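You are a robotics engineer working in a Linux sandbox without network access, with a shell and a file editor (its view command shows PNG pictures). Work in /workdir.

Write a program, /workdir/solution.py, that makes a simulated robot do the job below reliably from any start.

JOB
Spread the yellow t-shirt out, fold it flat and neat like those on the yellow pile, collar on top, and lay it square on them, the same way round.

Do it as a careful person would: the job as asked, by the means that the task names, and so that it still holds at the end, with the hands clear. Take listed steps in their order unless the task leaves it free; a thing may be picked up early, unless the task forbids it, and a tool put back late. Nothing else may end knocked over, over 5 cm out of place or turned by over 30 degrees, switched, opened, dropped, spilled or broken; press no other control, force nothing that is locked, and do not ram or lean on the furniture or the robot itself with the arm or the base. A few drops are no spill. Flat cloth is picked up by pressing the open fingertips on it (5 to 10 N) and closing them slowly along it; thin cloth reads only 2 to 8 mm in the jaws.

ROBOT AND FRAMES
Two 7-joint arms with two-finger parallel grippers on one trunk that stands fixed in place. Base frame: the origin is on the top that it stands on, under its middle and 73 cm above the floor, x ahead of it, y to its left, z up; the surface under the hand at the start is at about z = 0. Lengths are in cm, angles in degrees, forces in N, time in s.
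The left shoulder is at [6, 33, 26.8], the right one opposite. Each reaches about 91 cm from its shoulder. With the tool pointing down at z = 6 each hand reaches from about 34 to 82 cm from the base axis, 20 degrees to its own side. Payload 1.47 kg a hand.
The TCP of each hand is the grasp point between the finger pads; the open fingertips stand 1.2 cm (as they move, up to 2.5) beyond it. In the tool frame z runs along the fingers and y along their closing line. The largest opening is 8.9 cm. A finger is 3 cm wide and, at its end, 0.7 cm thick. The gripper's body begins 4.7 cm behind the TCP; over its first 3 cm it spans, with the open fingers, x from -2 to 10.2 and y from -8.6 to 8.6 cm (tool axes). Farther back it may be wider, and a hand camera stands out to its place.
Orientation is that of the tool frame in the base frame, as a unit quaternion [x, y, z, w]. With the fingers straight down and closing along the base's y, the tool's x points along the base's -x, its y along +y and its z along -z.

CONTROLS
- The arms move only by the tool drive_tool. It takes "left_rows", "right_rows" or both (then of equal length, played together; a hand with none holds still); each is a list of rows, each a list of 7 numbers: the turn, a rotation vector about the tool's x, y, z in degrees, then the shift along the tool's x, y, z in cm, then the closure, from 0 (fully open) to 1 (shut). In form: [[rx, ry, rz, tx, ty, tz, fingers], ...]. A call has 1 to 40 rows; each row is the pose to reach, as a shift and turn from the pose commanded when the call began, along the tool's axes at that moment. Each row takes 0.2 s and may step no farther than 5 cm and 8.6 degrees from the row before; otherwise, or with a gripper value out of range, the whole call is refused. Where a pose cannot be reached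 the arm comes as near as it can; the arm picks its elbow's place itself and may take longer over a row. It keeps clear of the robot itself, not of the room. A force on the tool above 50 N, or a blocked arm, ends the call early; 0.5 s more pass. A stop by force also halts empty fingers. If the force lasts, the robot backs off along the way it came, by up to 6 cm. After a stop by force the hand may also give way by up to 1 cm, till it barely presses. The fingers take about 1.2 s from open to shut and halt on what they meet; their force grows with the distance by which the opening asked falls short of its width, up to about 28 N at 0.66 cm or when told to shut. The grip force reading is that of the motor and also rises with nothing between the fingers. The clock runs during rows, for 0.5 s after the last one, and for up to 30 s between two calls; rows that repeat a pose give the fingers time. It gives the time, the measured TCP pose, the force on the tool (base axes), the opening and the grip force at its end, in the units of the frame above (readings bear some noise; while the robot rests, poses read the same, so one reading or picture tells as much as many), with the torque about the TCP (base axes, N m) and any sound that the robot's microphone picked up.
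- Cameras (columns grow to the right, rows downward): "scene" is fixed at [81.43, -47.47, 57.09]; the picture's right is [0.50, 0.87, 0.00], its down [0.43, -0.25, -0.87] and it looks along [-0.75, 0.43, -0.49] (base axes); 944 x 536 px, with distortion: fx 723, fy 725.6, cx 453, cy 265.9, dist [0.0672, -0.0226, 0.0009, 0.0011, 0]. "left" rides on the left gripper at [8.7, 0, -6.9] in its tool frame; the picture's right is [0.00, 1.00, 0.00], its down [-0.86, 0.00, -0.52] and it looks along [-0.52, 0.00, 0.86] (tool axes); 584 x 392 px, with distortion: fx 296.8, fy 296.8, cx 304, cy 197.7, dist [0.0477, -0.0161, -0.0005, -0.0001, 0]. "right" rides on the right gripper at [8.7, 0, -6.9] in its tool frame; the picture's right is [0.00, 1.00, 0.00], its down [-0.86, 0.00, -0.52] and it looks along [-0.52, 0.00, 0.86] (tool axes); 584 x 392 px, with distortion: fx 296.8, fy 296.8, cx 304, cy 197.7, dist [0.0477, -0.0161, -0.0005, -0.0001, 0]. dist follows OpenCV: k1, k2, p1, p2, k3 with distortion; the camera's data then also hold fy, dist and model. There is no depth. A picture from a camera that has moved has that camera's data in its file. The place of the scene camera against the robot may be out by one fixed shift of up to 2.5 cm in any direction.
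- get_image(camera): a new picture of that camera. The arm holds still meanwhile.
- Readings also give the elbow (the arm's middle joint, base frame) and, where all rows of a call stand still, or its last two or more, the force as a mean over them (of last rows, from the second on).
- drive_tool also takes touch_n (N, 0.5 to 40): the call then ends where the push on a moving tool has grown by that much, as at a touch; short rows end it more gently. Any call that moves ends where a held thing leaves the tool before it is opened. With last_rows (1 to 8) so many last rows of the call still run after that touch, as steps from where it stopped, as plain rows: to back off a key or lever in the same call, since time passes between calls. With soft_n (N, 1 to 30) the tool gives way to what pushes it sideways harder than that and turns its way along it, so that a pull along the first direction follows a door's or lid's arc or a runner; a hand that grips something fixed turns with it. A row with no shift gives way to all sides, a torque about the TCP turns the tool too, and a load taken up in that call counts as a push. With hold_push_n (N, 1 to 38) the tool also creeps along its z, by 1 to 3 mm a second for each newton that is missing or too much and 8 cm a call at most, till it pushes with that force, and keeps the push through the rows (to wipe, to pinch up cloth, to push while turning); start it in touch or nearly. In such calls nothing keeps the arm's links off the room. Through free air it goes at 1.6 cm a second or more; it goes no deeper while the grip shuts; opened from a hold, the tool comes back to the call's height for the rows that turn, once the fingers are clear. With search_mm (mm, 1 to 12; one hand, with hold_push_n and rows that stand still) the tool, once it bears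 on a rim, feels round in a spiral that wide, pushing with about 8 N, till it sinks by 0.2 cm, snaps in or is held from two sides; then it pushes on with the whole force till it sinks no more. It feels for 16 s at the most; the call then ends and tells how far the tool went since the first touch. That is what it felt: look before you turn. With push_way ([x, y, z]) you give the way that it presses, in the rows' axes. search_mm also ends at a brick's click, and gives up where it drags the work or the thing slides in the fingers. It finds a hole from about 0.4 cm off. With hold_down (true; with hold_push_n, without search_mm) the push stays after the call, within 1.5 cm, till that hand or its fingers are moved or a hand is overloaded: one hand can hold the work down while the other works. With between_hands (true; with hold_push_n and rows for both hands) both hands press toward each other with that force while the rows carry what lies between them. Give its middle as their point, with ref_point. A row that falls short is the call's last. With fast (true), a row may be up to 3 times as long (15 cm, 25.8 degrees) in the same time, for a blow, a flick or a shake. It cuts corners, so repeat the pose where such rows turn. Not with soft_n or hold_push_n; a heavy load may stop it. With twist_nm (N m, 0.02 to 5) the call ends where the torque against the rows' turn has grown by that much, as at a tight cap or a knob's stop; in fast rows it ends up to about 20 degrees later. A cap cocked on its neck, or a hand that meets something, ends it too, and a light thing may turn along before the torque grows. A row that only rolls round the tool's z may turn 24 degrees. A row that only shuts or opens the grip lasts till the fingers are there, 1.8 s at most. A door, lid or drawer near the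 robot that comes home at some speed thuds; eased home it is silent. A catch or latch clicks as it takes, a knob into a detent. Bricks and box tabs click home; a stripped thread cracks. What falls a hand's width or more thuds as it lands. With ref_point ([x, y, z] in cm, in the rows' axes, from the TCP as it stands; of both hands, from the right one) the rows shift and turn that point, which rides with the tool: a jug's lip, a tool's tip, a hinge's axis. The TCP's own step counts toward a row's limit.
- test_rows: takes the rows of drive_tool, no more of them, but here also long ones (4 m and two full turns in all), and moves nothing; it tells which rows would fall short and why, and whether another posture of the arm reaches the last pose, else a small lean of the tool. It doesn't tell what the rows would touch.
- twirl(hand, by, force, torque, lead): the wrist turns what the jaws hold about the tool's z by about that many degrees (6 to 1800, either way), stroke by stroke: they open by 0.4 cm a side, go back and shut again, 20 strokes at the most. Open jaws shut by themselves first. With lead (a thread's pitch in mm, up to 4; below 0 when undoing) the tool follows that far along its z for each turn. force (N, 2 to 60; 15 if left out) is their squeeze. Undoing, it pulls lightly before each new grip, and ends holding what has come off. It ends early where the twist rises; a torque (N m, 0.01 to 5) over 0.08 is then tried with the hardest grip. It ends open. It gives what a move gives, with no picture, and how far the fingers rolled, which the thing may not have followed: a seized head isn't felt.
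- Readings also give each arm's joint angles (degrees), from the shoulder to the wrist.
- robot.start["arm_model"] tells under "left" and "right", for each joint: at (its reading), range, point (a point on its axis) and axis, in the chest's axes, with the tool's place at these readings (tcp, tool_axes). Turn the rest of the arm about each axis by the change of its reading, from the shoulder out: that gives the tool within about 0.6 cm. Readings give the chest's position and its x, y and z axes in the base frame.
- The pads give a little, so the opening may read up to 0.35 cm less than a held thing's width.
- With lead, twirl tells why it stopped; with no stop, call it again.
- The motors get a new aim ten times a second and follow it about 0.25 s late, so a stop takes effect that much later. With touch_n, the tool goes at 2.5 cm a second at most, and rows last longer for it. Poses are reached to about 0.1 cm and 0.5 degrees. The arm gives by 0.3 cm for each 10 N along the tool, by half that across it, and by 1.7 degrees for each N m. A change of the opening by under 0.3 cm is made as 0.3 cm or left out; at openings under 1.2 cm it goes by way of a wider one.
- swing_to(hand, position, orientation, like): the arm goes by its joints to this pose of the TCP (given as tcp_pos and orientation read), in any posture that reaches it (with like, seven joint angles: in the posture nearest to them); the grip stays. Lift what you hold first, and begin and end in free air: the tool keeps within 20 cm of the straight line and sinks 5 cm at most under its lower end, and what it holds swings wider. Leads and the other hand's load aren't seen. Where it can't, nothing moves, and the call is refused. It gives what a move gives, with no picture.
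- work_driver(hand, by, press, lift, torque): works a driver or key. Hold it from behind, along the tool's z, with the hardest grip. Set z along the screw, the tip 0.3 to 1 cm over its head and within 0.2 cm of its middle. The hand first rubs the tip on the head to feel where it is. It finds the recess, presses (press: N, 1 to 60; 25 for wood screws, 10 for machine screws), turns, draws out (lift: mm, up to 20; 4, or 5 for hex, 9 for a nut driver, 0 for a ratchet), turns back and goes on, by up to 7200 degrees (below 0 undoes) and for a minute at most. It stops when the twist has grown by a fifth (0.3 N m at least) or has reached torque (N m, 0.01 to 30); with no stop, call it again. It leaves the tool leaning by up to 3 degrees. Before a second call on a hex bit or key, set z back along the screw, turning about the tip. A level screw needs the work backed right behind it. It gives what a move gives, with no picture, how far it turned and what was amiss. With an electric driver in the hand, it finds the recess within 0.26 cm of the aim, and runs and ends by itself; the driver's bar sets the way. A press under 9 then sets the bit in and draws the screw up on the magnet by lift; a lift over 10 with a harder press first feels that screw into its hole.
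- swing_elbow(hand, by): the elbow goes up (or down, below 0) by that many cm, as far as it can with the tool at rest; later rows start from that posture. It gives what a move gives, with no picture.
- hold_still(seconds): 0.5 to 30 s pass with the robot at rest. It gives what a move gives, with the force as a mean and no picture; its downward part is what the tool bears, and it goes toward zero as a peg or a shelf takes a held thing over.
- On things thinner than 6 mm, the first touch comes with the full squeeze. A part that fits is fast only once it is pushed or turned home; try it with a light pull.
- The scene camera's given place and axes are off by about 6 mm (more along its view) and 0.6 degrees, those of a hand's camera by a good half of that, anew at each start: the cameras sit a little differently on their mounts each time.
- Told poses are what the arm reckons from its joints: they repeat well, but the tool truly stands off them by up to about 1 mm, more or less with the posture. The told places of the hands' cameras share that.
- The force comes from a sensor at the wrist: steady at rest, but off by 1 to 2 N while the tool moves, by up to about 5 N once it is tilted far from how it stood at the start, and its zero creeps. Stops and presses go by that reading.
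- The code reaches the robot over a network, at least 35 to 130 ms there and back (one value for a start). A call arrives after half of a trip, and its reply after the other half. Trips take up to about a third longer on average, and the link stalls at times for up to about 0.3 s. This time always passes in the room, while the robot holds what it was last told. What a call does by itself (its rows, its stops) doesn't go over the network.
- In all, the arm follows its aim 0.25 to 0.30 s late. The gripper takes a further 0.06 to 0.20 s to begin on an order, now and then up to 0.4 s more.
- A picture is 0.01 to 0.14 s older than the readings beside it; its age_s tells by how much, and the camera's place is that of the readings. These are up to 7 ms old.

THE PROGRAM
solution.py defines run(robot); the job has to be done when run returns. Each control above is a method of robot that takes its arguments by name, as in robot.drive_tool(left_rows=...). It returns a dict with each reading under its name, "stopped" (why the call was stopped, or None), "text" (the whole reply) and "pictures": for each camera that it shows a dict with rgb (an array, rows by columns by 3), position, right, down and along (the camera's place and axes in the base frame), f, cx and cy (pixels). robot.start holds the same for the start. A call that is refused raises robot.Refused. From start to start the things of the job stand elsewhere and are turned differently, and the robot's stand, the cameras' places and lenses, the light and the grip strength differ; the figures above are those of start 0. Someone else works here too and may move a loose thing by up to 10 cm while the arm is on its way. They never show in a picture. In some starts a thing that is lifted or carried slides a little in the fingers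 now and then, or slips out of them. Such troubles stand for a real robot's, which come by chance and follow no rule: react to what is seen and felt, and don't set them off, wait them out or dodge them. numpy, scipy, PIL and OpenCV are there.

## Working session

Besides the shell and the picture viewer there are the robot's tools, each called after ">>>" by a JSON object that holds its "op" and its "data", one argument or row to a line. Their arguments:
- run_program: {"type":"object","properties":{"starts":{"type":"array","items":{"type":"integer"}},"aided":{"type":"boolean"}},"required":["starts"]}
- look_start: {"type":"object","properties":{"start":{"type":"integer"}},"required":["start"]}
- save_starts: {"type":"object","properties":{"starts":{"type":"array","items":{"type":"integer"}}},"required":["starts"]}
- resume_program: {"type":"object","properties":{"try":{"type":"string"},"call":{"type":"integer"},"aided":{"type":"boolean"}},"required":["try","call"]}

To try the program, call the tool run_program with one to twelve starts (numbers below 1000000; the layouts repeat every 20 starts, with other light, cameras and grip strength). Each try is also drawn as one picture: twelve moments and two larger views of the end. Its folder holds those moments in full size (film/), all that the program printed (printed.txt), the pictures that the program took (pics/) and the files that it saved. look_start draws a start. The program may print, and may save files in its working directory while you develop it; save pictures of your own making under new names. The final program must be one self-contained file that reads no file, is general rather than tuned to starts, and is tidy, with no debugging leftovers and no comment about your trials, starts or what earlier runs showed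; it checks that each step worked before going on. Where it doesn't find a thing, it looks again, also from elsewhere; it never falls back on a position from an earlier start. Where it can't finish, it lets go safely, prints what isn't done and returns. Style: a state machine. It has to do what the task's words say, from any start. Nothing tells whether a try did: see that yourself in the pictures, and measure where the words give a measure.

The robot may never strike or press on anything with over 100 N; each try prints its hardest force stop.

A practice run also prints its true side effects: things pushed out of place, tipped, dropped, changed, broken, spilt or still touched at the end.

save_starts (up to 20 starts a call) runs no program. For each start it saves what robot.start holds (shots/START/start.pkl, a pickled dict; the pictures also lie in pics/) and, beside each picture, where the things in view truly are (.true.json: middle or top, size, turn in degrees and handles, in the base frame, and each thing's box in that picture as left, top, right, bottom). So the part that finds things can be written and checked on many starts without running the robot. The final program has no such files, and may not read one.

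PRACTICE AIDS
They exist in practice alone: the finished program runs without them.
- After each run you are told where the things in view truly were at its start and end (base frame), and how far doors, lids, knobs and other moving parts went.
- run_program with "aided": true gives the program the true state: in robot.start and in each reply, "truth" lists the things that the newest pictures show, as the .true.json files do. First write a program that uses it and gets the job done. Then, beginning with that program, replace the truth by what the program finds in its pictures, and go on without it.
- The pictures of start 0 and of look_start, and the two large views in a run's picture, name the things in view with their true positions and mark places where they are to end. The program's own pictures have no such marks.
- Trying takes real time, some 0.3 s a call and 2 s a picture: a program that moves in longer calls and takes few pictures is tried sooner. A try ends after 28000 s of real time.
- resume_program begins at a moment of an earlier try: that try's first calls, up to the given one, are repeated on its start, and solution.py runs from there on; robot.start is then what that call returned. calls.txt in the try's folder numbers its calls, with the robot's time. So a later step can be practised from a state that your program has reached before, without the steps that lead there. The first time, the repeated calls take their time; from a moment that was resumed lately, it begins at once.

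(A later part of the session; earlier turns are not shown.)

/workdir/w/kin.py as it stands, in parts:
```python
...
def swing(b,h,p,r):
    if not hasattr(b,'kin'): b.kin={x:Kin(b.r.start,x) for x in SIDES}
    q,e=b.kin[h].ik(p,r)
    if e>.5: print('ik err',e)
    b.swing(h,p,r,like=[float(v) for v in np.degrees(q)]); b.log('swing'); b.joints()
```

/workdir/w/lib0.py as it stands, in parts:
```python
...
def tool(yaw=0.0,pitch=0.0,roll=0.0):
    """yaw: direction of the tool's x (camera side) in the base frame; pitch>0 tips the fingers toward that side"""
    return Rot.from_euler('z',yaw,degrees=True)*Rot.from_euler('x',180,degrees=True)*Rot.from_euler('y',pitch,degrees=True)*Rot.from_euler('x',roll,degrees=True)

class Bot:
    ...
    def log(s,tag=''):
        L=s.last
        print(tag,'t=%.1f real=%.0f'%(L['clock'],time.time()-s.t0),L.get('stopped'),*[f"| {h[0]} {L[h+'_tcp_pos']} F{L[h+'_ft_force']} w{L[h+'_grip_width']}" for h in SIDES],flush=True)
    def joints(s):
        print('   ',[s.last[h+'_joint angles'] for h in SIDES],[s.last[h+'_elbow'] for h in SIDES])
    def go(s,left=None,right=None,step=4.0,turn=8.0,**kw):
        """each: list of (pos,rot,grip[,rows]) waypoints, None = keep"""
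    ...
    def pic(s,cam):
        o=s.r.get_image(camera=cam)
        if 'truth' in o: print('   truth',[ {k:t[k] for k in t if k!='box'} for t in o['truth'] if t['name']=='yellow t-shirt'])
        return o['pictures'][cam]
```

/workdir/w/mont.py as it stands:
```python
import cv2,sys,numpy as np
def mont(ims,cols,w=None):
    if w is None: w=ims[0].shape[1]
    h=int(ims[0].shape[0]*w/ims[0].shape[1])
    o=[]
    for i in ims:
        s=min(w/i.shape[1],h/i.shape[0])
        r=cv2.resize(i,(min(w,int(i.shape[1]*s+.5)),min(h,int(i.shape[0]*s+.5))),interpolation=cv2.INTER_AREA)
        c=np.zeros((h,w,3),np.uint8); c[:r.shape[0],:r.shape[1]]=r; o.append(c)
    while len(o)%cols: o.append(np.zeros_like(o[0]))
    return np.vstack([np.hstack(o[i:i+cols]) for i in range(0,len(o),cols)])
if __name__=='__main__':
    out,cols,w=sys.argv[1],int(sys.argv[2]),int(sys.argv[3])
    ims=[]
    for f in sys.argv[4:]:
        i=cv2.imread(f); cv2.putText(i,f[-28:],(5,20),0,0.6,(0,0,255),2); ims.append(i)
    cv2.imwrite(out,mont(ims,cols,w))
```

View /workdir/w/m.png

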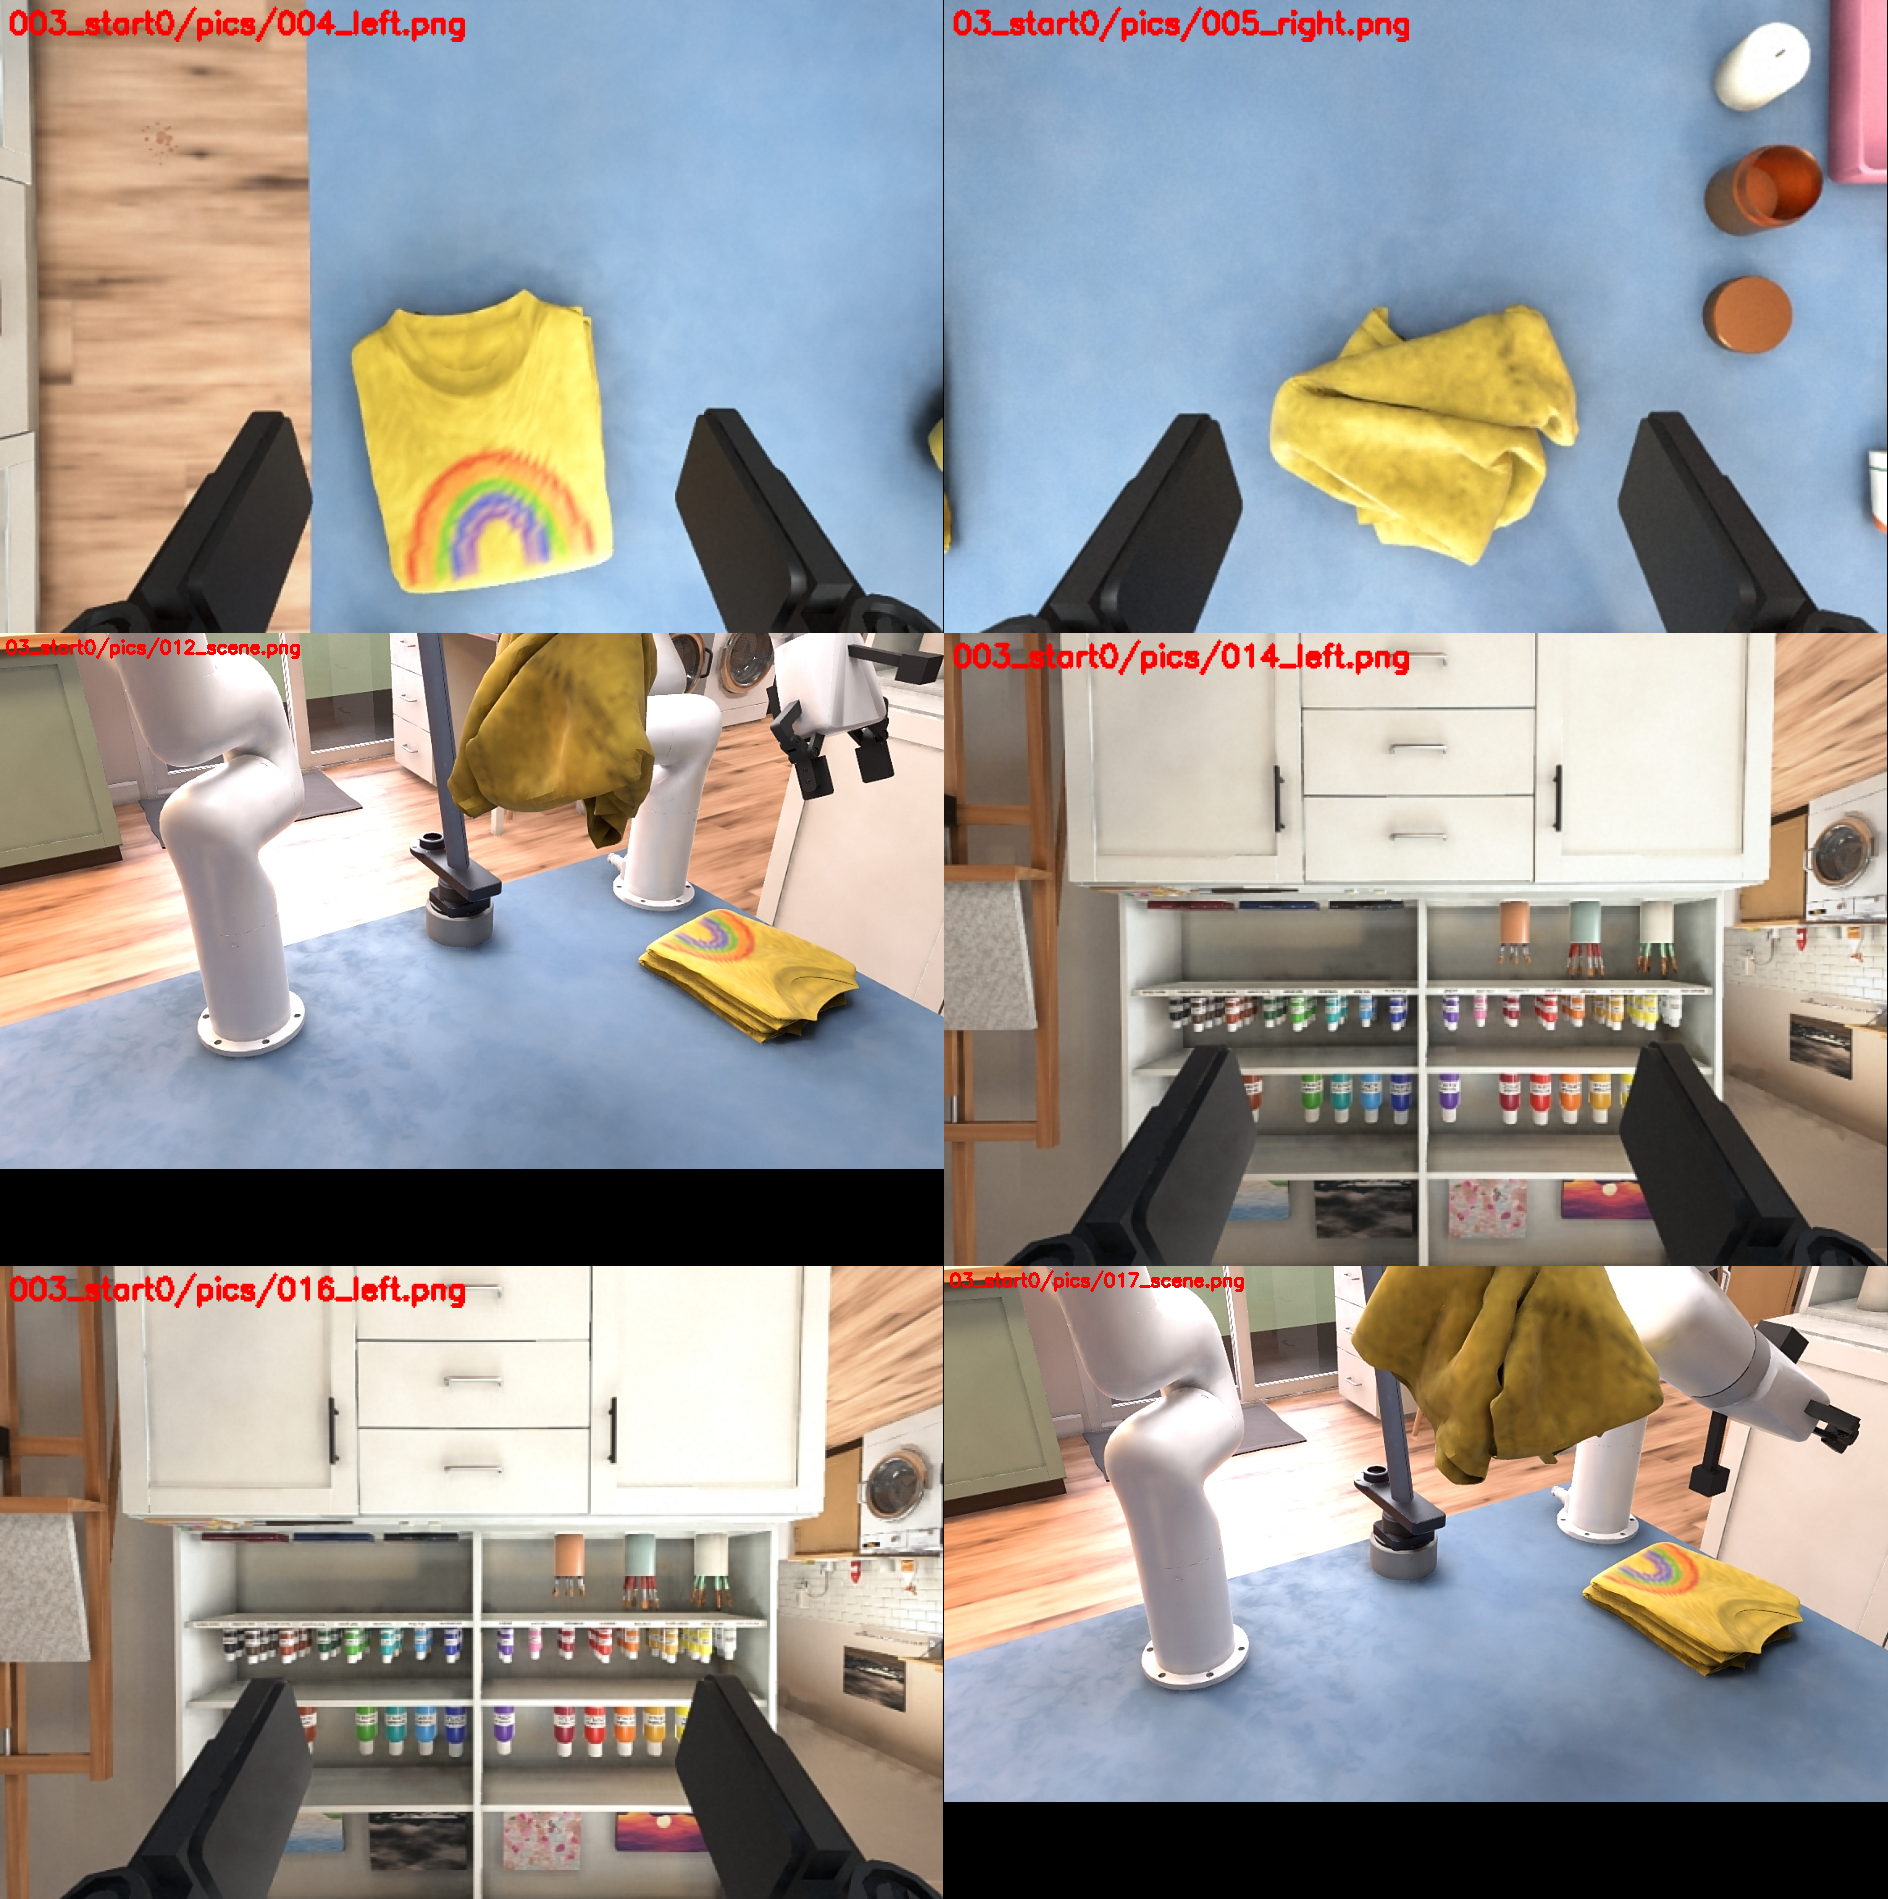

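```bash
cd /workdir; cat > w/cam.py <<'E'
class Cam:
    def __init__(s,d):
        s.rgb=d.get('rgb'); s.p=np.array(d['position'],float)
        s.R=np.array([d['right'],d['down'],d['along']],float)
        s.K=np.array([[d['f'],0,d['cx']],[0,d.get('fy',d['f']),d['cy']],[0,0,1]],float); s.d=np.array(d.get('dist',[0]*5),float)
    def px(s,P):
        c=(np.asarray(P,float)-s.p)@s.R.T; z=np.maximum(c[...,2],1e-3); x=c[...,0]/z; y=c[...,1]/z
        r2=np.minimum(x*x+y*y,2.5); k1,k2,p1,p2,k3=s.d; g=1+k1*r2+k2*r2**2+k3*r2**3
        return np.stack([s.K[0,0]*(x*g+2*p1*x*y+p2*(r2+2*x*x))+s.K[0,2],s.K[1,1]*(y*g+p1*(r2+2*y*y)+2*p2*x*y)+s.K[1,2]],-1)
    def ray(s,uv):
        n=cv2.undistortPoints(np.asarray(uv,float).reshape(-1,1,2),s.K,s.d).reshape(-1,2)
        return np.c_[n,np.ones(len(n))]@s.R
    def ground(s,uv,z=0):
        r=s.ray(uv); return s.p+r*((z-s.p[2])/r[:,2])[:,None]
E
cat > w/tools.py <<'E'
import json,glob,sys
from L import *
from mont import mont
np.set_printoptions(precision=1,suppress=True,linewidth=200)
def load(f):
    d=json.load(open(f[:-4]+'.json')); d['rgb']=cv2.imread(f)[...,::-1].copy(); return d
def ortho(c,x0=5,x1=75,y0=-50,y1=45,z=0.3,s=10,grid=True):
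    X,Y=np.meshgrid(x1-np.arange(int((x1-x0)*s))/s,y1-np.arange(int((y1-y0)*s))/s,indexing='ij')
    uv=c.px(np.stack([X,Y,X*0+z],-1)).astype(np.float32)
    im=cv2.remap(c.rgb[...,::-1],uv[...,0],uv[...,1],cv2.INTER_CUBIC)
    if grid:
        for x in range(-20,100,10):
            for y in range(-80,80,10):
                p=(int((y1-y)*s),int((x1-x)*s)); cv2.drawMarker(im,p,(0,0,0),cv2.MARKER_CROSS,6)
            cv2.putText(im,str(x),(2,int((x1-x)*s)+4),0,.5,(0,0,255),1)
        for y in range(-80,80,10): cv2.putText(im,str(y),(int((y1-y)*s)-10,14),0,.5,(0,0,255),1)
    return im
E
cat w/lib0.py w/kin.py w/cam.py > w/L.py; cd w; python3 - <<'E'
from tools import *
c=Cam(load('../runs/003_start0/pics/005_right.png'))
a=ortho(c,15,45,-35,-5,1,30)
for p in [[25.3, -22.8, 0.2], [27.6, -17.1, 0.2], [23.9, -14.9, 1.0], [30.8, -26.7, 0.1],[35.6, -18.2, 1.5]]:
    cv2.circle(a,(int((-5-p[1])*30),int((45-p[0])*30)),5,(0,0,255),2)
b=ortho(Cam(load('../runs/003_start0/pics/004_left.png')),15,45,11,41,4,30)
cv2.imwrite('m.png',np.hstack([a,b]))
E
```

```text
(no output)
```

View /workdir/w/m.png

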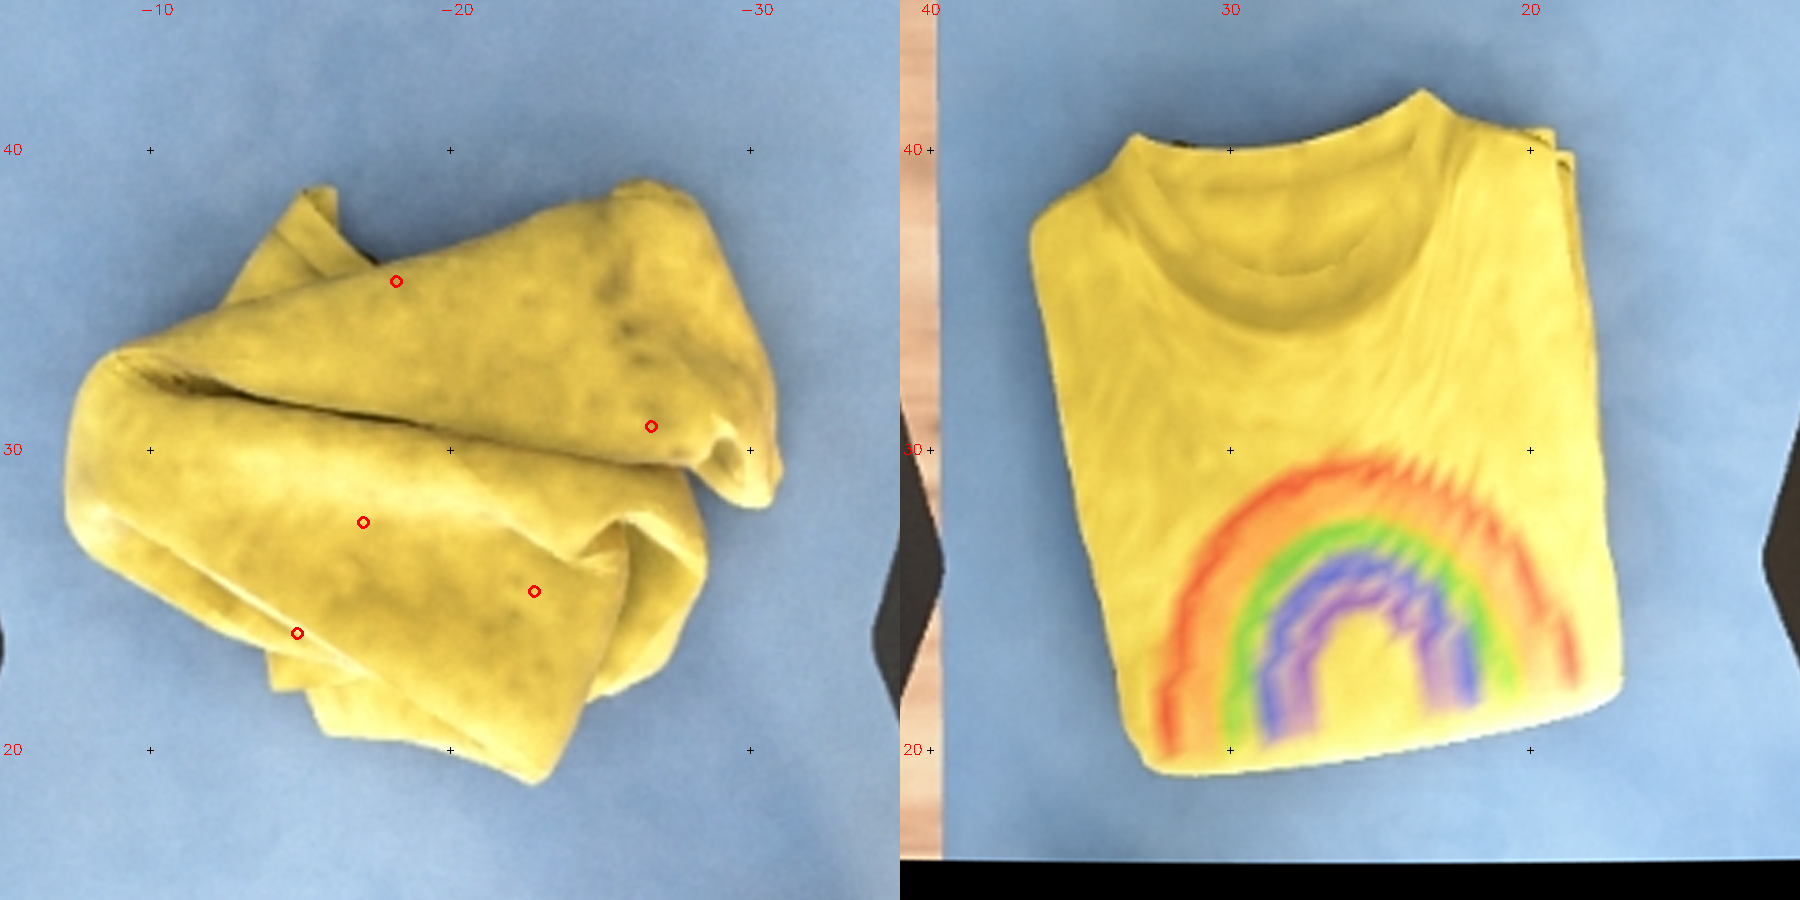

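```bash
cd /workdir; cat >> w/kin.py <<'E'
def tipdepth(w):
    return 1.2+5.5*np.sqrt(1-((w/2-0.89)/5.5)**2)-4.204
def pinch_rows(xy,r,w,z=-0.1,n=5,hold=2):
    out=[]
    for k in range(1,n+1):
        ww=w*(1-k/n); out.append(([xy[0],xy[1],z+tipdepth(max(ww,0.4))],r,1-ww/8.87,1))
    out.append((None,None,1,hold))
    return out
E
cat > w/e3.py <<'E'
def run(robot):
    b=Bot(robot)
    sh=[t for t in robot.start['truth'] if t['name']=='yellow t-shirt'][0]
    c=np.array(sh['centre'][:2]); n=np.array(sh['neck'][:2])-c; a=np.arctan2(n[1],n[0])-np.radians(16.7)
    R=np.array([[np.cos(a),-np.sin(a)],[np.sin(a),np.cos(a)]])
    T=lambda x,y: c+R@(np.array([x,y])-[29.6,-20])
    var='A' if c[0]<30 else 'B' if c[0]>36 else 'C'
    print(var)
    swing(b,'left',[40,27,35],tool(-90,90))
    g,yaw,z,w={'A':(T(37.2,-15.3),10,-0.1,5),'B':(T(21.3,-16),-40,-0.1,4),'C':(T(30.5,-29.5),20,-0.1,6)}[var]
    r=tool(yaw+np.degrees(a))
    swing(b,'right',[*g,16],r)
    b.go(right=[([*g,z+tipdepth(w)+2],r,1-w/8.87),([*g,z+tipdepth(w)],r,1-w/8.87,2)]); b.log('down')
    b.pic('right')
    b.go(right=pinch_rows(g,r,w,z)); b.log('shut')
    b.go(right=[([*g,15],r,1),([34,-16,57],tool(10,20),1)],step=4.9); b.log('up'); b.joints()
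    b.pic('left'); b.pic('scene')
    b.go(right=[([22,-16,40],tool(10,10),1),([62,-16,4],tool(10,0),1)],step=4.9); b.log('laid')
    b.go(right=[(None,None,0.5,2),([58,-22,25],tool(10,0),0)],left=[([42,0,40],tool(-50,35),0)],step=4.9); b.log('off'); b.joints()
    b.pic('left')
E
cat w/lib0.py w/kin.py w/e3.py > solution.py
```

```text
(no output)
```

>>> {"op": "run_program", "data": {
  "starts": [0,5,1],
  "aided": true
}}

```text
start 0: the program ran to its end; ended at 26 s after 11 calls; force stops 0; side effects: none; picture: runs/004_start0/film.png
truly, at the start (base frame, cm): yellow t-shirt middle [29.6, -20.0, 2.8], its own corners (two of the hem, then the upper outer ends) [[25.3, -22.8, 0.2], [27.6, -17.1, 0.2], [23.9, -14.9, 1.0], [30.8, -26.7, 0.1]], the middle of its top edge [35.6, -18.2, 1.5], 21% lying open; candle tin lid middle [38.0, -44.0, 0.7], turned -90.0 degrees; gift candle tin middle [47.0, -44.0, 2.3], turned -90.0 degrees; gift candle middle [56.0, -44.0, 1.8], turned -90.0 degrees; leaf cloth middle [28.4, -61.2, 2.1], its own corners [[18.5, -60.0, 1.0], [27.3, -57.9, 0.1], [43.9, -54.9, 1.0], [28.4, -72.2, 0.2]], 28% lying open; folded yellow t-shirt middle [30.4, 26.4, 3.1], turned -82.0 degrees; folded yellow t-shirt middle [30.6, 26.1, 1.0], turned -84.0 degrees; pink gift tray middle [58.0, -62.5, 1.5], turned -90.0 degrees
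truly, at the end (base frame, cm): yellow t-shirt middle [40.2, -17.3, 1.5], its own corners (two of the hem, then the upper outer ends) [[20.0, -20.3, 0.3], [22.2, -13.9, 0.4], [47.5, -16.7, 0.1], [42.5, -22.3, 0.1]], the middle of its top edge [59.8, -18.1, 1.1], 39% lying open; gift candle middle [56.0, -44.0, 1.8], turned -90.0 degrees; gift candle tin middle [47.0, -44.0, 2.3], turned -90.0 degrees; candle tin lid middle [38.0, -44.0, 0.7], turned -90.0 degrees
, 56.4], [2.31, -20.7, 53.61]]
swing t=5.5 real=7 None | l [40.03, 26.98, 35.01] F[0.9, -4.1, 0.3] w8.87 | r [37.17, -15.26, 15.94] F[0.2, -0.1, -0.1] w8.87
    [[-30.4, -4.4, -2.6, 134.4, 67.1, 114.6, -134.7], [29.3, -16.2, 0.4, 145.7, -0.1, 50.5, 19.7]] [[8.38, 34.71, 56.4], [3.2, -34.5, 56.38]]
down t=7.1 real=17 None | l [40.03, 26.98, 35.01] F[1.0, -4.0, 0.2] w8.87 | r [37.23, -15.24, 2.26] F[-0.9, -0.3, 3.4] w4.99
   truth [{'name': 'yellow t-shirt', 'centre': [29.7, -19.9, 2.8], 'corners': [[38.9, -26.2, 0.1], [29.6, -8.3, 2.3], [20.6, -16.0, 0.7], [29.3, -31.1, 1.2]], 'top_z': 7.1, 'own_corners': [[25.3, -22.8, 0.2], [27.6, -17.1, 0.2], [23.9, -14.9, 1.0], [30.8, -26.7, 0.1]], 'lies_open': 0.21, 'neck': [35.7, -18.2, 1.4]}]
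shut t=15.1 real=99 None | l [40.03, 26.98, 35.01] F[0.8, -4.1, 0.1] w8.87 | r [37.18, -15.33, 2.46] F[-0.6, 0.0, 5.6] w0.35
up t=18.1 real=132 None | l [40.03, 26.98, 35.01] F[1.0, -3.9, 0.0] w8.87 | r [34.01, -16.12, 56.78] F[0.2, -0.1, -0.8] w0.35
    [[-30.3, -4.4, -2.6, 134.4, 67.1, 114.6, -134.7], [28.6, -28.3, 4.9, 91.1, -5.1, 98.6, 21.4]] [[8.38, 34.71, 56.4], [-2.4, -37.1, 55.12]]
   truth [{'name': 'yellow t-shirt', 'centre': [29.9, -17.6, 35.9], 'corners': [[36.8, -15.2, 37.8], [24.2, -9.0, 18.1], [21.9, -19.0, 16.8], [30.1, -25.3, 30.6]], 'top_z': 56.7, 'own_corners': [[26.9, -21.1, 14.6], [29.4, -16.5, 16.0], [36.3, -14.1, 38.9], [35.6, -22.6, 30.5]], 'lies_open': 0.1, 'neck': [32.6, -17.0, 54.7]}]
   truth [{'name': 'yellow t-shirt', 'centre': [30.0, -17.4, 35.9], 'corners': [[36.8, -15.0, 37.8], [23.9, -9.1, 18.1], [22.3, -19.0, 16.7], [30.3, -25.0, 30.5]], 'top_z': 56.7, 'own_corners': [[27.3, -20.9, 14.5], [29.7, -16.2, 16.0], [36.3, -13.9, 39.0], [35.8, -22.1, 30.4]], 'lies_open': 0.1, 'neck': [32.6, -17.0, 54.7]}]
laid t=22.0 real=176 None | l [40.01, 26.97, 34.99] F[0.9, -3.9, 0.4] w8.87 | r [62.11, -16.22, 4.18] F[0.1, 0.4, 0.7] w0.35
off t=26.1 real=195 None | l [42.12, 0.05, 40.04] F[-0.6, -0.3, -0.3] w8.87 | r [58.1, -21.96, 24.95] F[0.3, 0.0, 0.0] w8.87
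    [[-36.6, -48.3, 51.0, 120.7, 60.9, 68.8, -48.4], [16.1, 11.5, -4.5, 99.1, 0.7, 69.7, 1.6]] [[-7.41, 17.99, 48.78], [16.69, -30.4, 54.5]]
   truth [{'name': 'yellow t-shirt', 'centre': [40.2, -17.3, 1.5], 'corners': [[63.3, -15.9, 0.5], [22.1, -6.1, 2.1], [19.1, -21.3, 2.3], [58.3, -21.2, 0.6]], 'top_z': 4.5, 'own_corners': [[20.0, -20.3, 0.3], [22.2, -13.9, 0.4], [47.5, -16.7, 0.1], [42.5, -22.3, 0.1]], 'lies_open': 0.39, 'neck': [59.8, -18.1, 1.1]}]

start 5: the program ran to its end; ended at 25 s after 11 calls; force stops 0; side effects: none; picture: runs/004_start5/film.png
truly, at the start (base frame, cm): yellow t-shirt middle [36.3, -20.3, 2.8], its own corners (two of the hem, then the upper outer ends) [[32.6, -23.9, 0.2], [33.8, -17.9, 0.2], [29.7, -16.4, 1.0], [38.7, -26.8, 0.1]], the middle of its top edge [41.9, -17.5, 1.5], 20% lying open; candle tin lid middle [38.0, -44.0, 0.7], turned -90.0 degrees; gift candle tin middle [47.0, -44.0, 2.3], turned -90.0 degrees; leaf cloth middle [28.4, -61.2, 2.1], its own corners [[18.5, -60.0, 1.0], [27.3, -57.9, 0.1], [43.9, -54.9, 1.0], [28.4, -72.2, 0.2]], 28% lying open; gift candle middle [56.0, -44.0, 1.8], turned -90.0 degrees; pink gift tray middle [58.0, -62.5, 1.5], turned -90.0 degrees; folded yellow t-shirt middle [29.0, 24.8, 3.1], turned -94.0 degrees; folded yellow t-shirt middle [28.8, 23.6, 1.0], turned -96.0 degrees
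truly, at the end (base frame, cm): yellow t-shirt middle [48.5, -14.6, 1.3], its own corners (two of the hem, then the upper outer ends) [[47.6, -10.2, 1.3], [58.5, -12.0, 2.2], [63.8, -12.8, 2.4], [30.2, -21.8, 0.1]], the middle of its top edge [40.4, -16.8, 0.6], 35% lying open; gift candle middle [56.0, -44.0, 1.8], turned -90.0 degrees; gift candle tin middle [47.0, -44.0, 2.3], turned -90.0 degrees; candle tin lid middle [38.0, -44.0, 0.7], turned -90.0 degrees
, [1.19, -22.8, 54.29]]
swing t=4.8 real=6 None | l [40.01, 26.99, 34.97] F[2.1, -1.4, -0.1] w8.89 | r [27.39, -17.75, 16.04] F[0.5, 0.1, 0.1] w8.89
    [[-29.6, -4.3, -3.4, 134.4, 67.2, 114.6, -135.0], [33.8, -38.7, 1.8, 161.8, 1.2, 56.8, 64.7]] [[8.49, 34.79, 56.4], [-5.89, -40.8, 52.99]]
down t=6.5 real=14 None | l [40.02, 27.0, 34.98] F[2.1, -1.4, -0.3] w8.89 | r [27.59, -17.67, 2.54] F[-0.5, 1.5, 8.2] w4.07
   truth [{'name': 'yellow t-shirt', 'centre': [36.1, -20.2, 2.6], 'corners': [[44.3, -14.2, 0.5], [33.7, -9.0, 1.8], [27.9, -23.9, 3.6], [38.0, -31.3, 1.2]], 'top_z': 6.7, 'own_corners': [[32.6, -23.9, 0.2], [33.8, -17.9, 0.2], [30.0, -16.2, 0.0], [38.7, -26.8, 0.1]], 'lies_open': 0.2, 'neck': [41.8, -17.5, 1.6]}]
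shut t=14.3 real=99 None | l [40.01, 26.99, 34.97] F[2.0, -1.5, -0.2] w8.89 | r [27.68, -17.57, 2.69] F[1.5, 1.5, 12.3] w0.76
up t=17.3 real=134 None | l [40.02, 26.99, 34.97] F[2.2, -1.5, -0.4] w8.89 | r [34.43, -15.73, 56.25] F[0.7, 0.1, -0.6] w0.68
    [[-29.6, -4.4, -3.4, 134.4, 67.2, 114.6, -135.0], [39.9, -26.9, -0.6, 90.7, -10.1, 99.5, 26.1]] [[8.49, 34.79, 56.4], [-0.52, -38.48, 55.29]]
   truth [{'name': 'yellow t-shirt', 'centre': [38.8, -15.5, 37.6], 'corners': [[43.9, -23.8, 15.1], [39.1, -6.9, 38.5], [31.0, -11.2, 39.3], [40.1, -24.7, 22.7]], 'top_z': 55.8, 'own_corners': [[31.8, -10.9, 38.8], [34.8, -13.6, 48.6], [36.6, -15.0, 53.3], [42.6, -22.6, 13.9]], 'lies_open': 0.11, 'neck': [40.0, -18.8, 29.5]}]
   truth [{'name': 'yellow t-shirt', 'centre': [38.5, -15.2, 37.6], 'corners': [[42.8, -23.1, 14.7], [39.3, -7.0, 39.3], [30.5, -11.3, 39.3], [39.8, -24.3, 22.5]], 'top_z': 55.8, 'own_corners': [[31.3, -10.9, 38.7], [34.7, -13.6, 48.7], [36.6, -15.0, 53.3], [41.3, -21.8, 13.7]], 'lies_open': 0.1, 'neck': [39.5, -18.1, 29.2]}]
laid t=21.5 real=181 None | l [40.02, 27.0, 34.97] F[2.1, -1.6, -0.2] w8.89 | r [61.89, -16.16, 4.01] F[-0.5, 0.2, 1.5] w0.68
off t=24.9 real=212 None | l [42.0, -0.01, 40.01] F[0.8, -1.0, 0.4] w8.89 | r [57.98, -21.89, 25.03] F[-0.1, 0.2, 0.3] w8.89
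    [[-36.7, -48.1, 51.0, 120.5, 60.9, 69.2, -48.4], [30.0, 11.6, -19.9, 99.7, 4.3, 69.2, -1.1]] [[-7.3, 18.02, 48.8], [16.2, -29.21, 54.51]]
   truth [{'name': 'yellow t-shirt', 'centre': [48.5, -14.6, 1.3], 'corners': [[65.1, -17.7, 0.6], [65.6, -12.2, 1.4], [29.9, -12.1, 1.4], [29.7, -23.2, 0.3]], 'top_z': 4.4, 'own_corners': [[47.6, -10.2, 1.3], [58.5, -12.0, 2.2], [63.8, -12.8, 2.4], [30.2, -21.8, 0.1]], 'lies_open': 0.35, 'neck': [40.4, -16.8, 0.6]}]

start 1: the program ran to its end; ended at 22 s after 11 calls; force stops 0; side effects: none; picture: runs/004_start1/film.png
truly, at the start (base frame, cm): yellow t-shirt middle [32.7, -11.2, 2.8], its own corners (two of the hem, then the upper outer ends) [[29.2, -15.0, 0.2], [30.1, -8.9, 0.2], [25.9, -7.7, 1.0], [35.5, -17.6, 0.1]], the middle of its top edge [38.1, -8.1, 1.5], 20% lying open; gift candle tin middle [42.0, -39.0, 2.3], turned -90.0 degrees; gift candle middle [51.0, -39.0, 1.8], turned -90.0 degrees; candle tin lid middle [33.0, -39.0, 0.7], turned -90.0 degrees; pink gift tray middle [53.0, -57.5, 1.5], turned -90.0 degrees; leaf cloth middle [23.4, -56.2, 2.1], its own corners [[13.5, -55.0, 1.0], [22.3, -52.9, 0.1], [38.9, -49.9, 1.0], [23.4, -67.2, 0.2]], 28% lying open; folded yellow t-shirt middle [27.1, 23.4, 3.1], turned -83.0 degrees; folded yellow t-shirt middle [27.3, 23.0, 1.0], turned -85.0 degrees
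truly, at the end (base frame, cm): yellow t-shirt middle [47.9, -13.7, 1.5], its own corners (two of the hem, then the upper outer ends) [[44.7, -21.4, 0.2], [30.3, -17.8, 0.1], [30.3, -5.9, 0.1], [62.1, -17.4, 1.4]], the middle of its top edge [51.1, -17.3, 0.4], 41% lying open; gift candle middle [51.0, -39.0, 1.8], turned -90.0 degrees; gift candle tin middle [42.0, -39.0, 2.3], turned -90.0 degrees; candle tin lid middle [33.0, -39.0, 0.7], turned -90.0 degrees; pink gift tray middle [53.0, -57.5, 1.5], turned -90.0 degrees
4.7, 56.42], [8.0, -25.2, 55.49]]
swing t=6.2 real=8 None | l [39.96, 27.01, 34.96] F[-0.1, -0.1, 0.0] w8.88 | r [35.69, -20.28, 16.0] F[-0.3, 0.0, 0.2] w8.88
    [[-29.3, -4.4, -3.7, 134.5, 67.1, 114.6, -134.8], [22.4, -23.9, 0.8, 152.0, 0.4, 51.8, -10.2]] [[8.39, 34.72, 56.41], [-0.5, -35.6, 55.72]]
down t=7.9 real=21 None | l [39.96, 27.01, 34.97] F[-0.1, 0.0, 0.1] w8.88 | r [35.96, -19.94, 2.61] F[-2.4, 2.9, 13.3] w6.29
   truth [{'name': 'yellow t-shirt', 'centre': [32.9, -11.8, 2.4], 'corners': [[43.2, -15.4, 0.1], [30.0, -0.7, 3.9], [23.0, -10.7, 1.0], [35.4, -22.6, 0.6]], 'top_z': 7.6, 'own_corners': [[29.2, -15.0, 0.2], [30.0, -9.1, 0.2], [25.7, -8.3, 1.2], [35.8, -17.7, 0.0]], 'lies_open': 0.2, 'neck': [38.4, -8.3, 1.4]}]
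shut t=11.4 real=74 None | l [39.95, 27.01, 34.97] F[-0.1, -0.1, 0.1] w8.88 | r [35.96, -20.32, 2.6] F[-2.1, -1.9, 20.9] w2.33
up t=14.3 real=114 None | l [39.96, 27.0, 34.96] F[0.1, -0.1, 0.1] w8.88 | r [34.3, -15.75, 56.07] F[0.4, 0.0, -1.0] w0.72
    [[-29.3, -4.5, -3.7, 134.5, 67.1, 114.5, -134.8], [17.0, -28.5, 11.3, 91.8, -0.6, 98.1, 17.4]] [[8.39, 34.72, 56.41], [-3.4, -34.79, 55.01]]
   truth [{'name': 'yellow t-shirt', 'centre': [37.7, -14.3, 36.2], 'corners': [[44.6, -17.4, 15.7], [42.1, -9.0, 23.9], [29.6, -7.0, 20.7], [34.4, -20.9, 31.2]], 'top_z': 57.0, 'own_corners': [[37.6, -20.8, 32.1], [43.5, -17.5, 15.5], [36.7, -8.3, 16.1], [35.7, -16.6, 52.8]], 'lies_open': 0.12, 'neck': [42.1, -18.6, 36.8]}]
   truth [{'name': 'yellow t-shirt', 'centre': [37.6, -14.3, 36.2], 'corners': [[44.8, -17.2, 15.7], [42.0, -9.1, 23.8], [29.5, -7.2, 20.6], [34.0, -20.7, 31.2]], 'top_z': 57.1, 'own_corners': [[37.3, -20.8, 32.0], [43.7, -17.4, 15.5], [36.5, -8.7, 16.0], [35.7, -16.6, 52.8]], 'lies_open': 0.11, 'neck': [41.8, -18.4, 36.7]}]
laid t=18.2 real=167 None | l [39.96, 26.99, 34.97] F[-0.2, 0.2, 0.1] w8.88 | r [62.0, -16.04, 4.19] F[-0.1, 0.1, 1.0] w0.67
off t=21.8 real=200 None | l [42.08, 0.02, 40.03] F[-0.1, -0.2, 0.1] w8.88 | r [57.96, -21.95, 24.92] F[-0.3, -0.2, 0.4] w8.88
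    [[-36.6, -48.4, 51.0, 120.8, 61.1, 68.9, -48.6], [6.8, 11.0, 5.9, 99.9, -1.5, 69.0, 3.1]] [[-7.4, 18.01, 48.69], [16.6, -31.22, 54.61]]
   truth [{'name': 'yellow t-shirt', 'centre': [47.9, -13.7, 1.5], 'corners': [[65.2, -13.4, 2.0], [33.2, -1.0, 0.6], [29.5, -18.5, 1.2], [64.1, -21.6, 0.7]], 'top_z': 5.2, 'own_corners': [[44.7, -21.4, 0.2], [30.3, -17.8, 0.1], [30.3, -5.9, 0.1], [62.1, -17.4, 1.4]], 'lies_open': 0.41, 'neck': [51.1, -17.3, 0.4]}]
```

```bash
cd /workdir; ls -la --time-style=full-iso runs/004_start*/printed.txt runs/004_start*/pics/000_left.png; python3 w/mont.py w/m.png 3 640 $(ls runs/004_start{0,5,1}/pics/*{left,right}.png | grep -v 000_); python3 w/mont.py w/m2.png 3 640 $(ls runs/004_start{0,5,1}/pics/*scene.png | grep -v 000_)
```

```text
-rw-r--r-- 1 agent agent 274520 1970-01-01 00:00:00.000000000 +0000 runs/004_start0/pics/000_left.png
-rw-r--r-- 1 agent agent   2741 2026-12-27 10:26:34.401864211 +0000 runs/004_start0/printed.txt
-rw-r--r-- 1 agent agent 269900 1970-01-01 00:00:00.000000000 +0000 runs/004_start1/pics/000_left.png
-rw-r--r-- 1 agent agent   2738 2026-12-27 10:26:40.633864426 +0000 runs/004_start1/printed.txt
-rw-r--r-- 1 agent agent 256328 1970-01-01 00:00:00.000000000 +0000 runs/004_start5/pics/000_left.png
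-rw-r--r-- 1 agent agent   2749 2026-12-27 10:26:52.465864834 +0000 runs/004_start5/printed.txt
```

View /workdir/w/m.png

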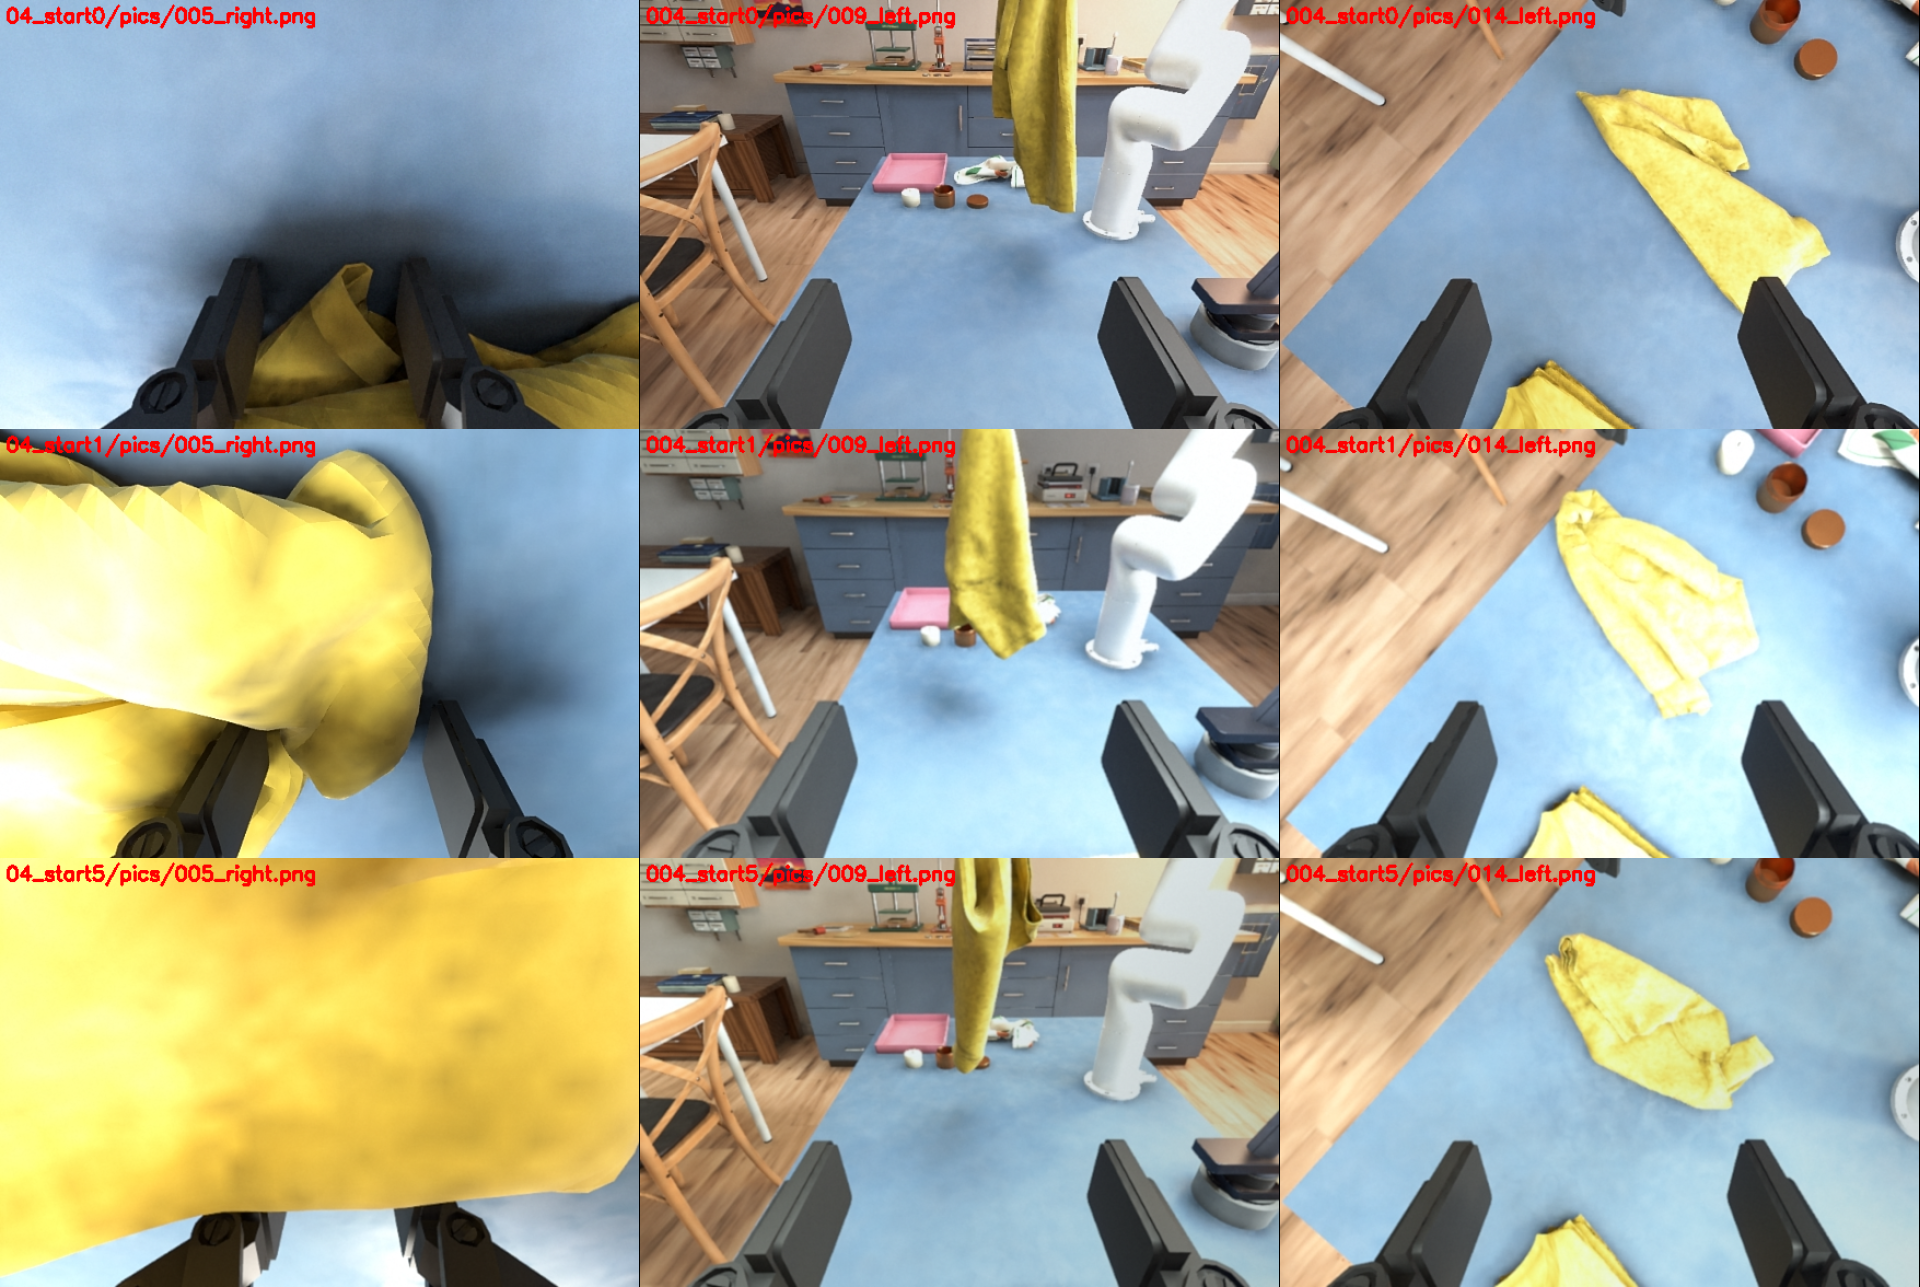

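View /workdir/w/m2.png

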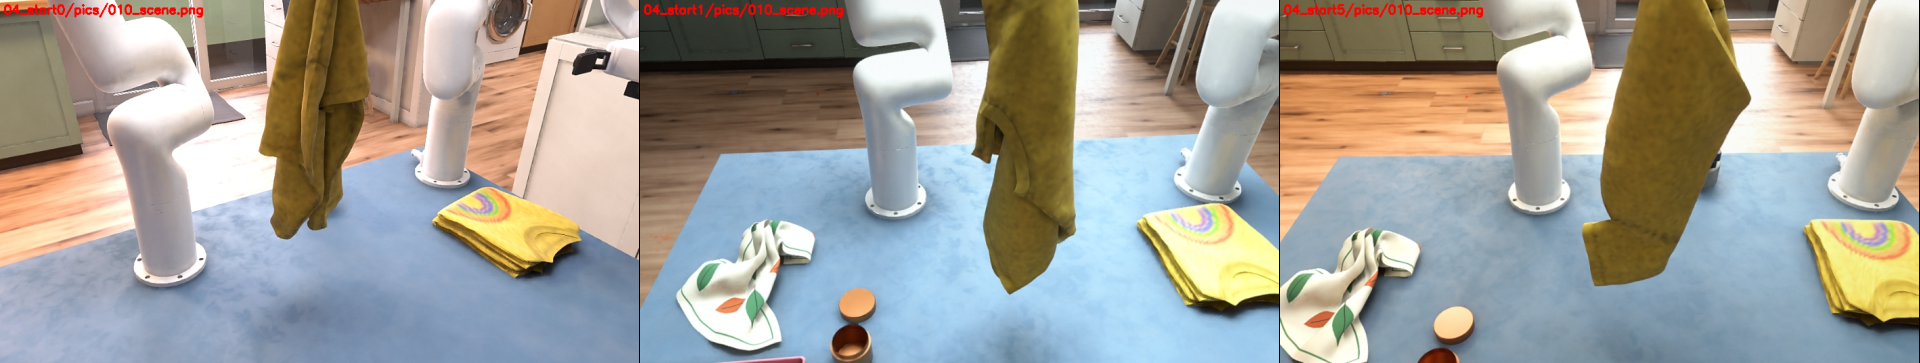

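```bash
cd /workdir/w; python3 - <<'E'
from tools import *
o=[]
for s,P in ((0,[[20.0, -20.3, 0.3], [22.2, -13.9, 0.4], [47.5, -16.7, 0.1], [42.5, -22.3, 0.1],[59.8, -18.1, 1.1]]),(5,[[47.6, -10.2, 1.3], [58.5, -12.0, 2.2], [63.8, -12.8, 2.4], [30.2, -21.8, 0.1],[40.4, -16.8, 0.6]]),(1,[[44.7, -21.4, 0.2], [30.3, -17.8, 0.1], [30.3, -5.9, 0.1], [62.1, -17.4, 1.4],[51.1, -17.3, 0.4]])):
    c=Cam(load(f'../runs/004_start{s}/pics/014_left.png'))
    a=ortho(c,15,70,-30,2,1,18)
    for i,p in enumerate(P):
        cv2.putText(a,'HHSSN'[i],(int((2-p[1])*18)-5,int((70-p[0])*18)+5),0,.6,(0,0,255),2)
    o.append(a)
cv2.imwrite('m.png',np.hstack(o))
E
grep -c . /workdir/runs/004_start0/calls.txt; cat /workdir/runs/004_start0/calls.txt
```

```text
11
1 2.2 s swing_to
2 5.5 s swing_to
3 7.1 s drive_tool
4 7.1 s get_image
5 15.1 s drive_tool
6 18.1 s drive_tool
7 18.1 s get_image
8 18.2 s get_image
9 22.0 s drive_tool
10 26.1 s drive_tool
11 26.2 s get_image
```

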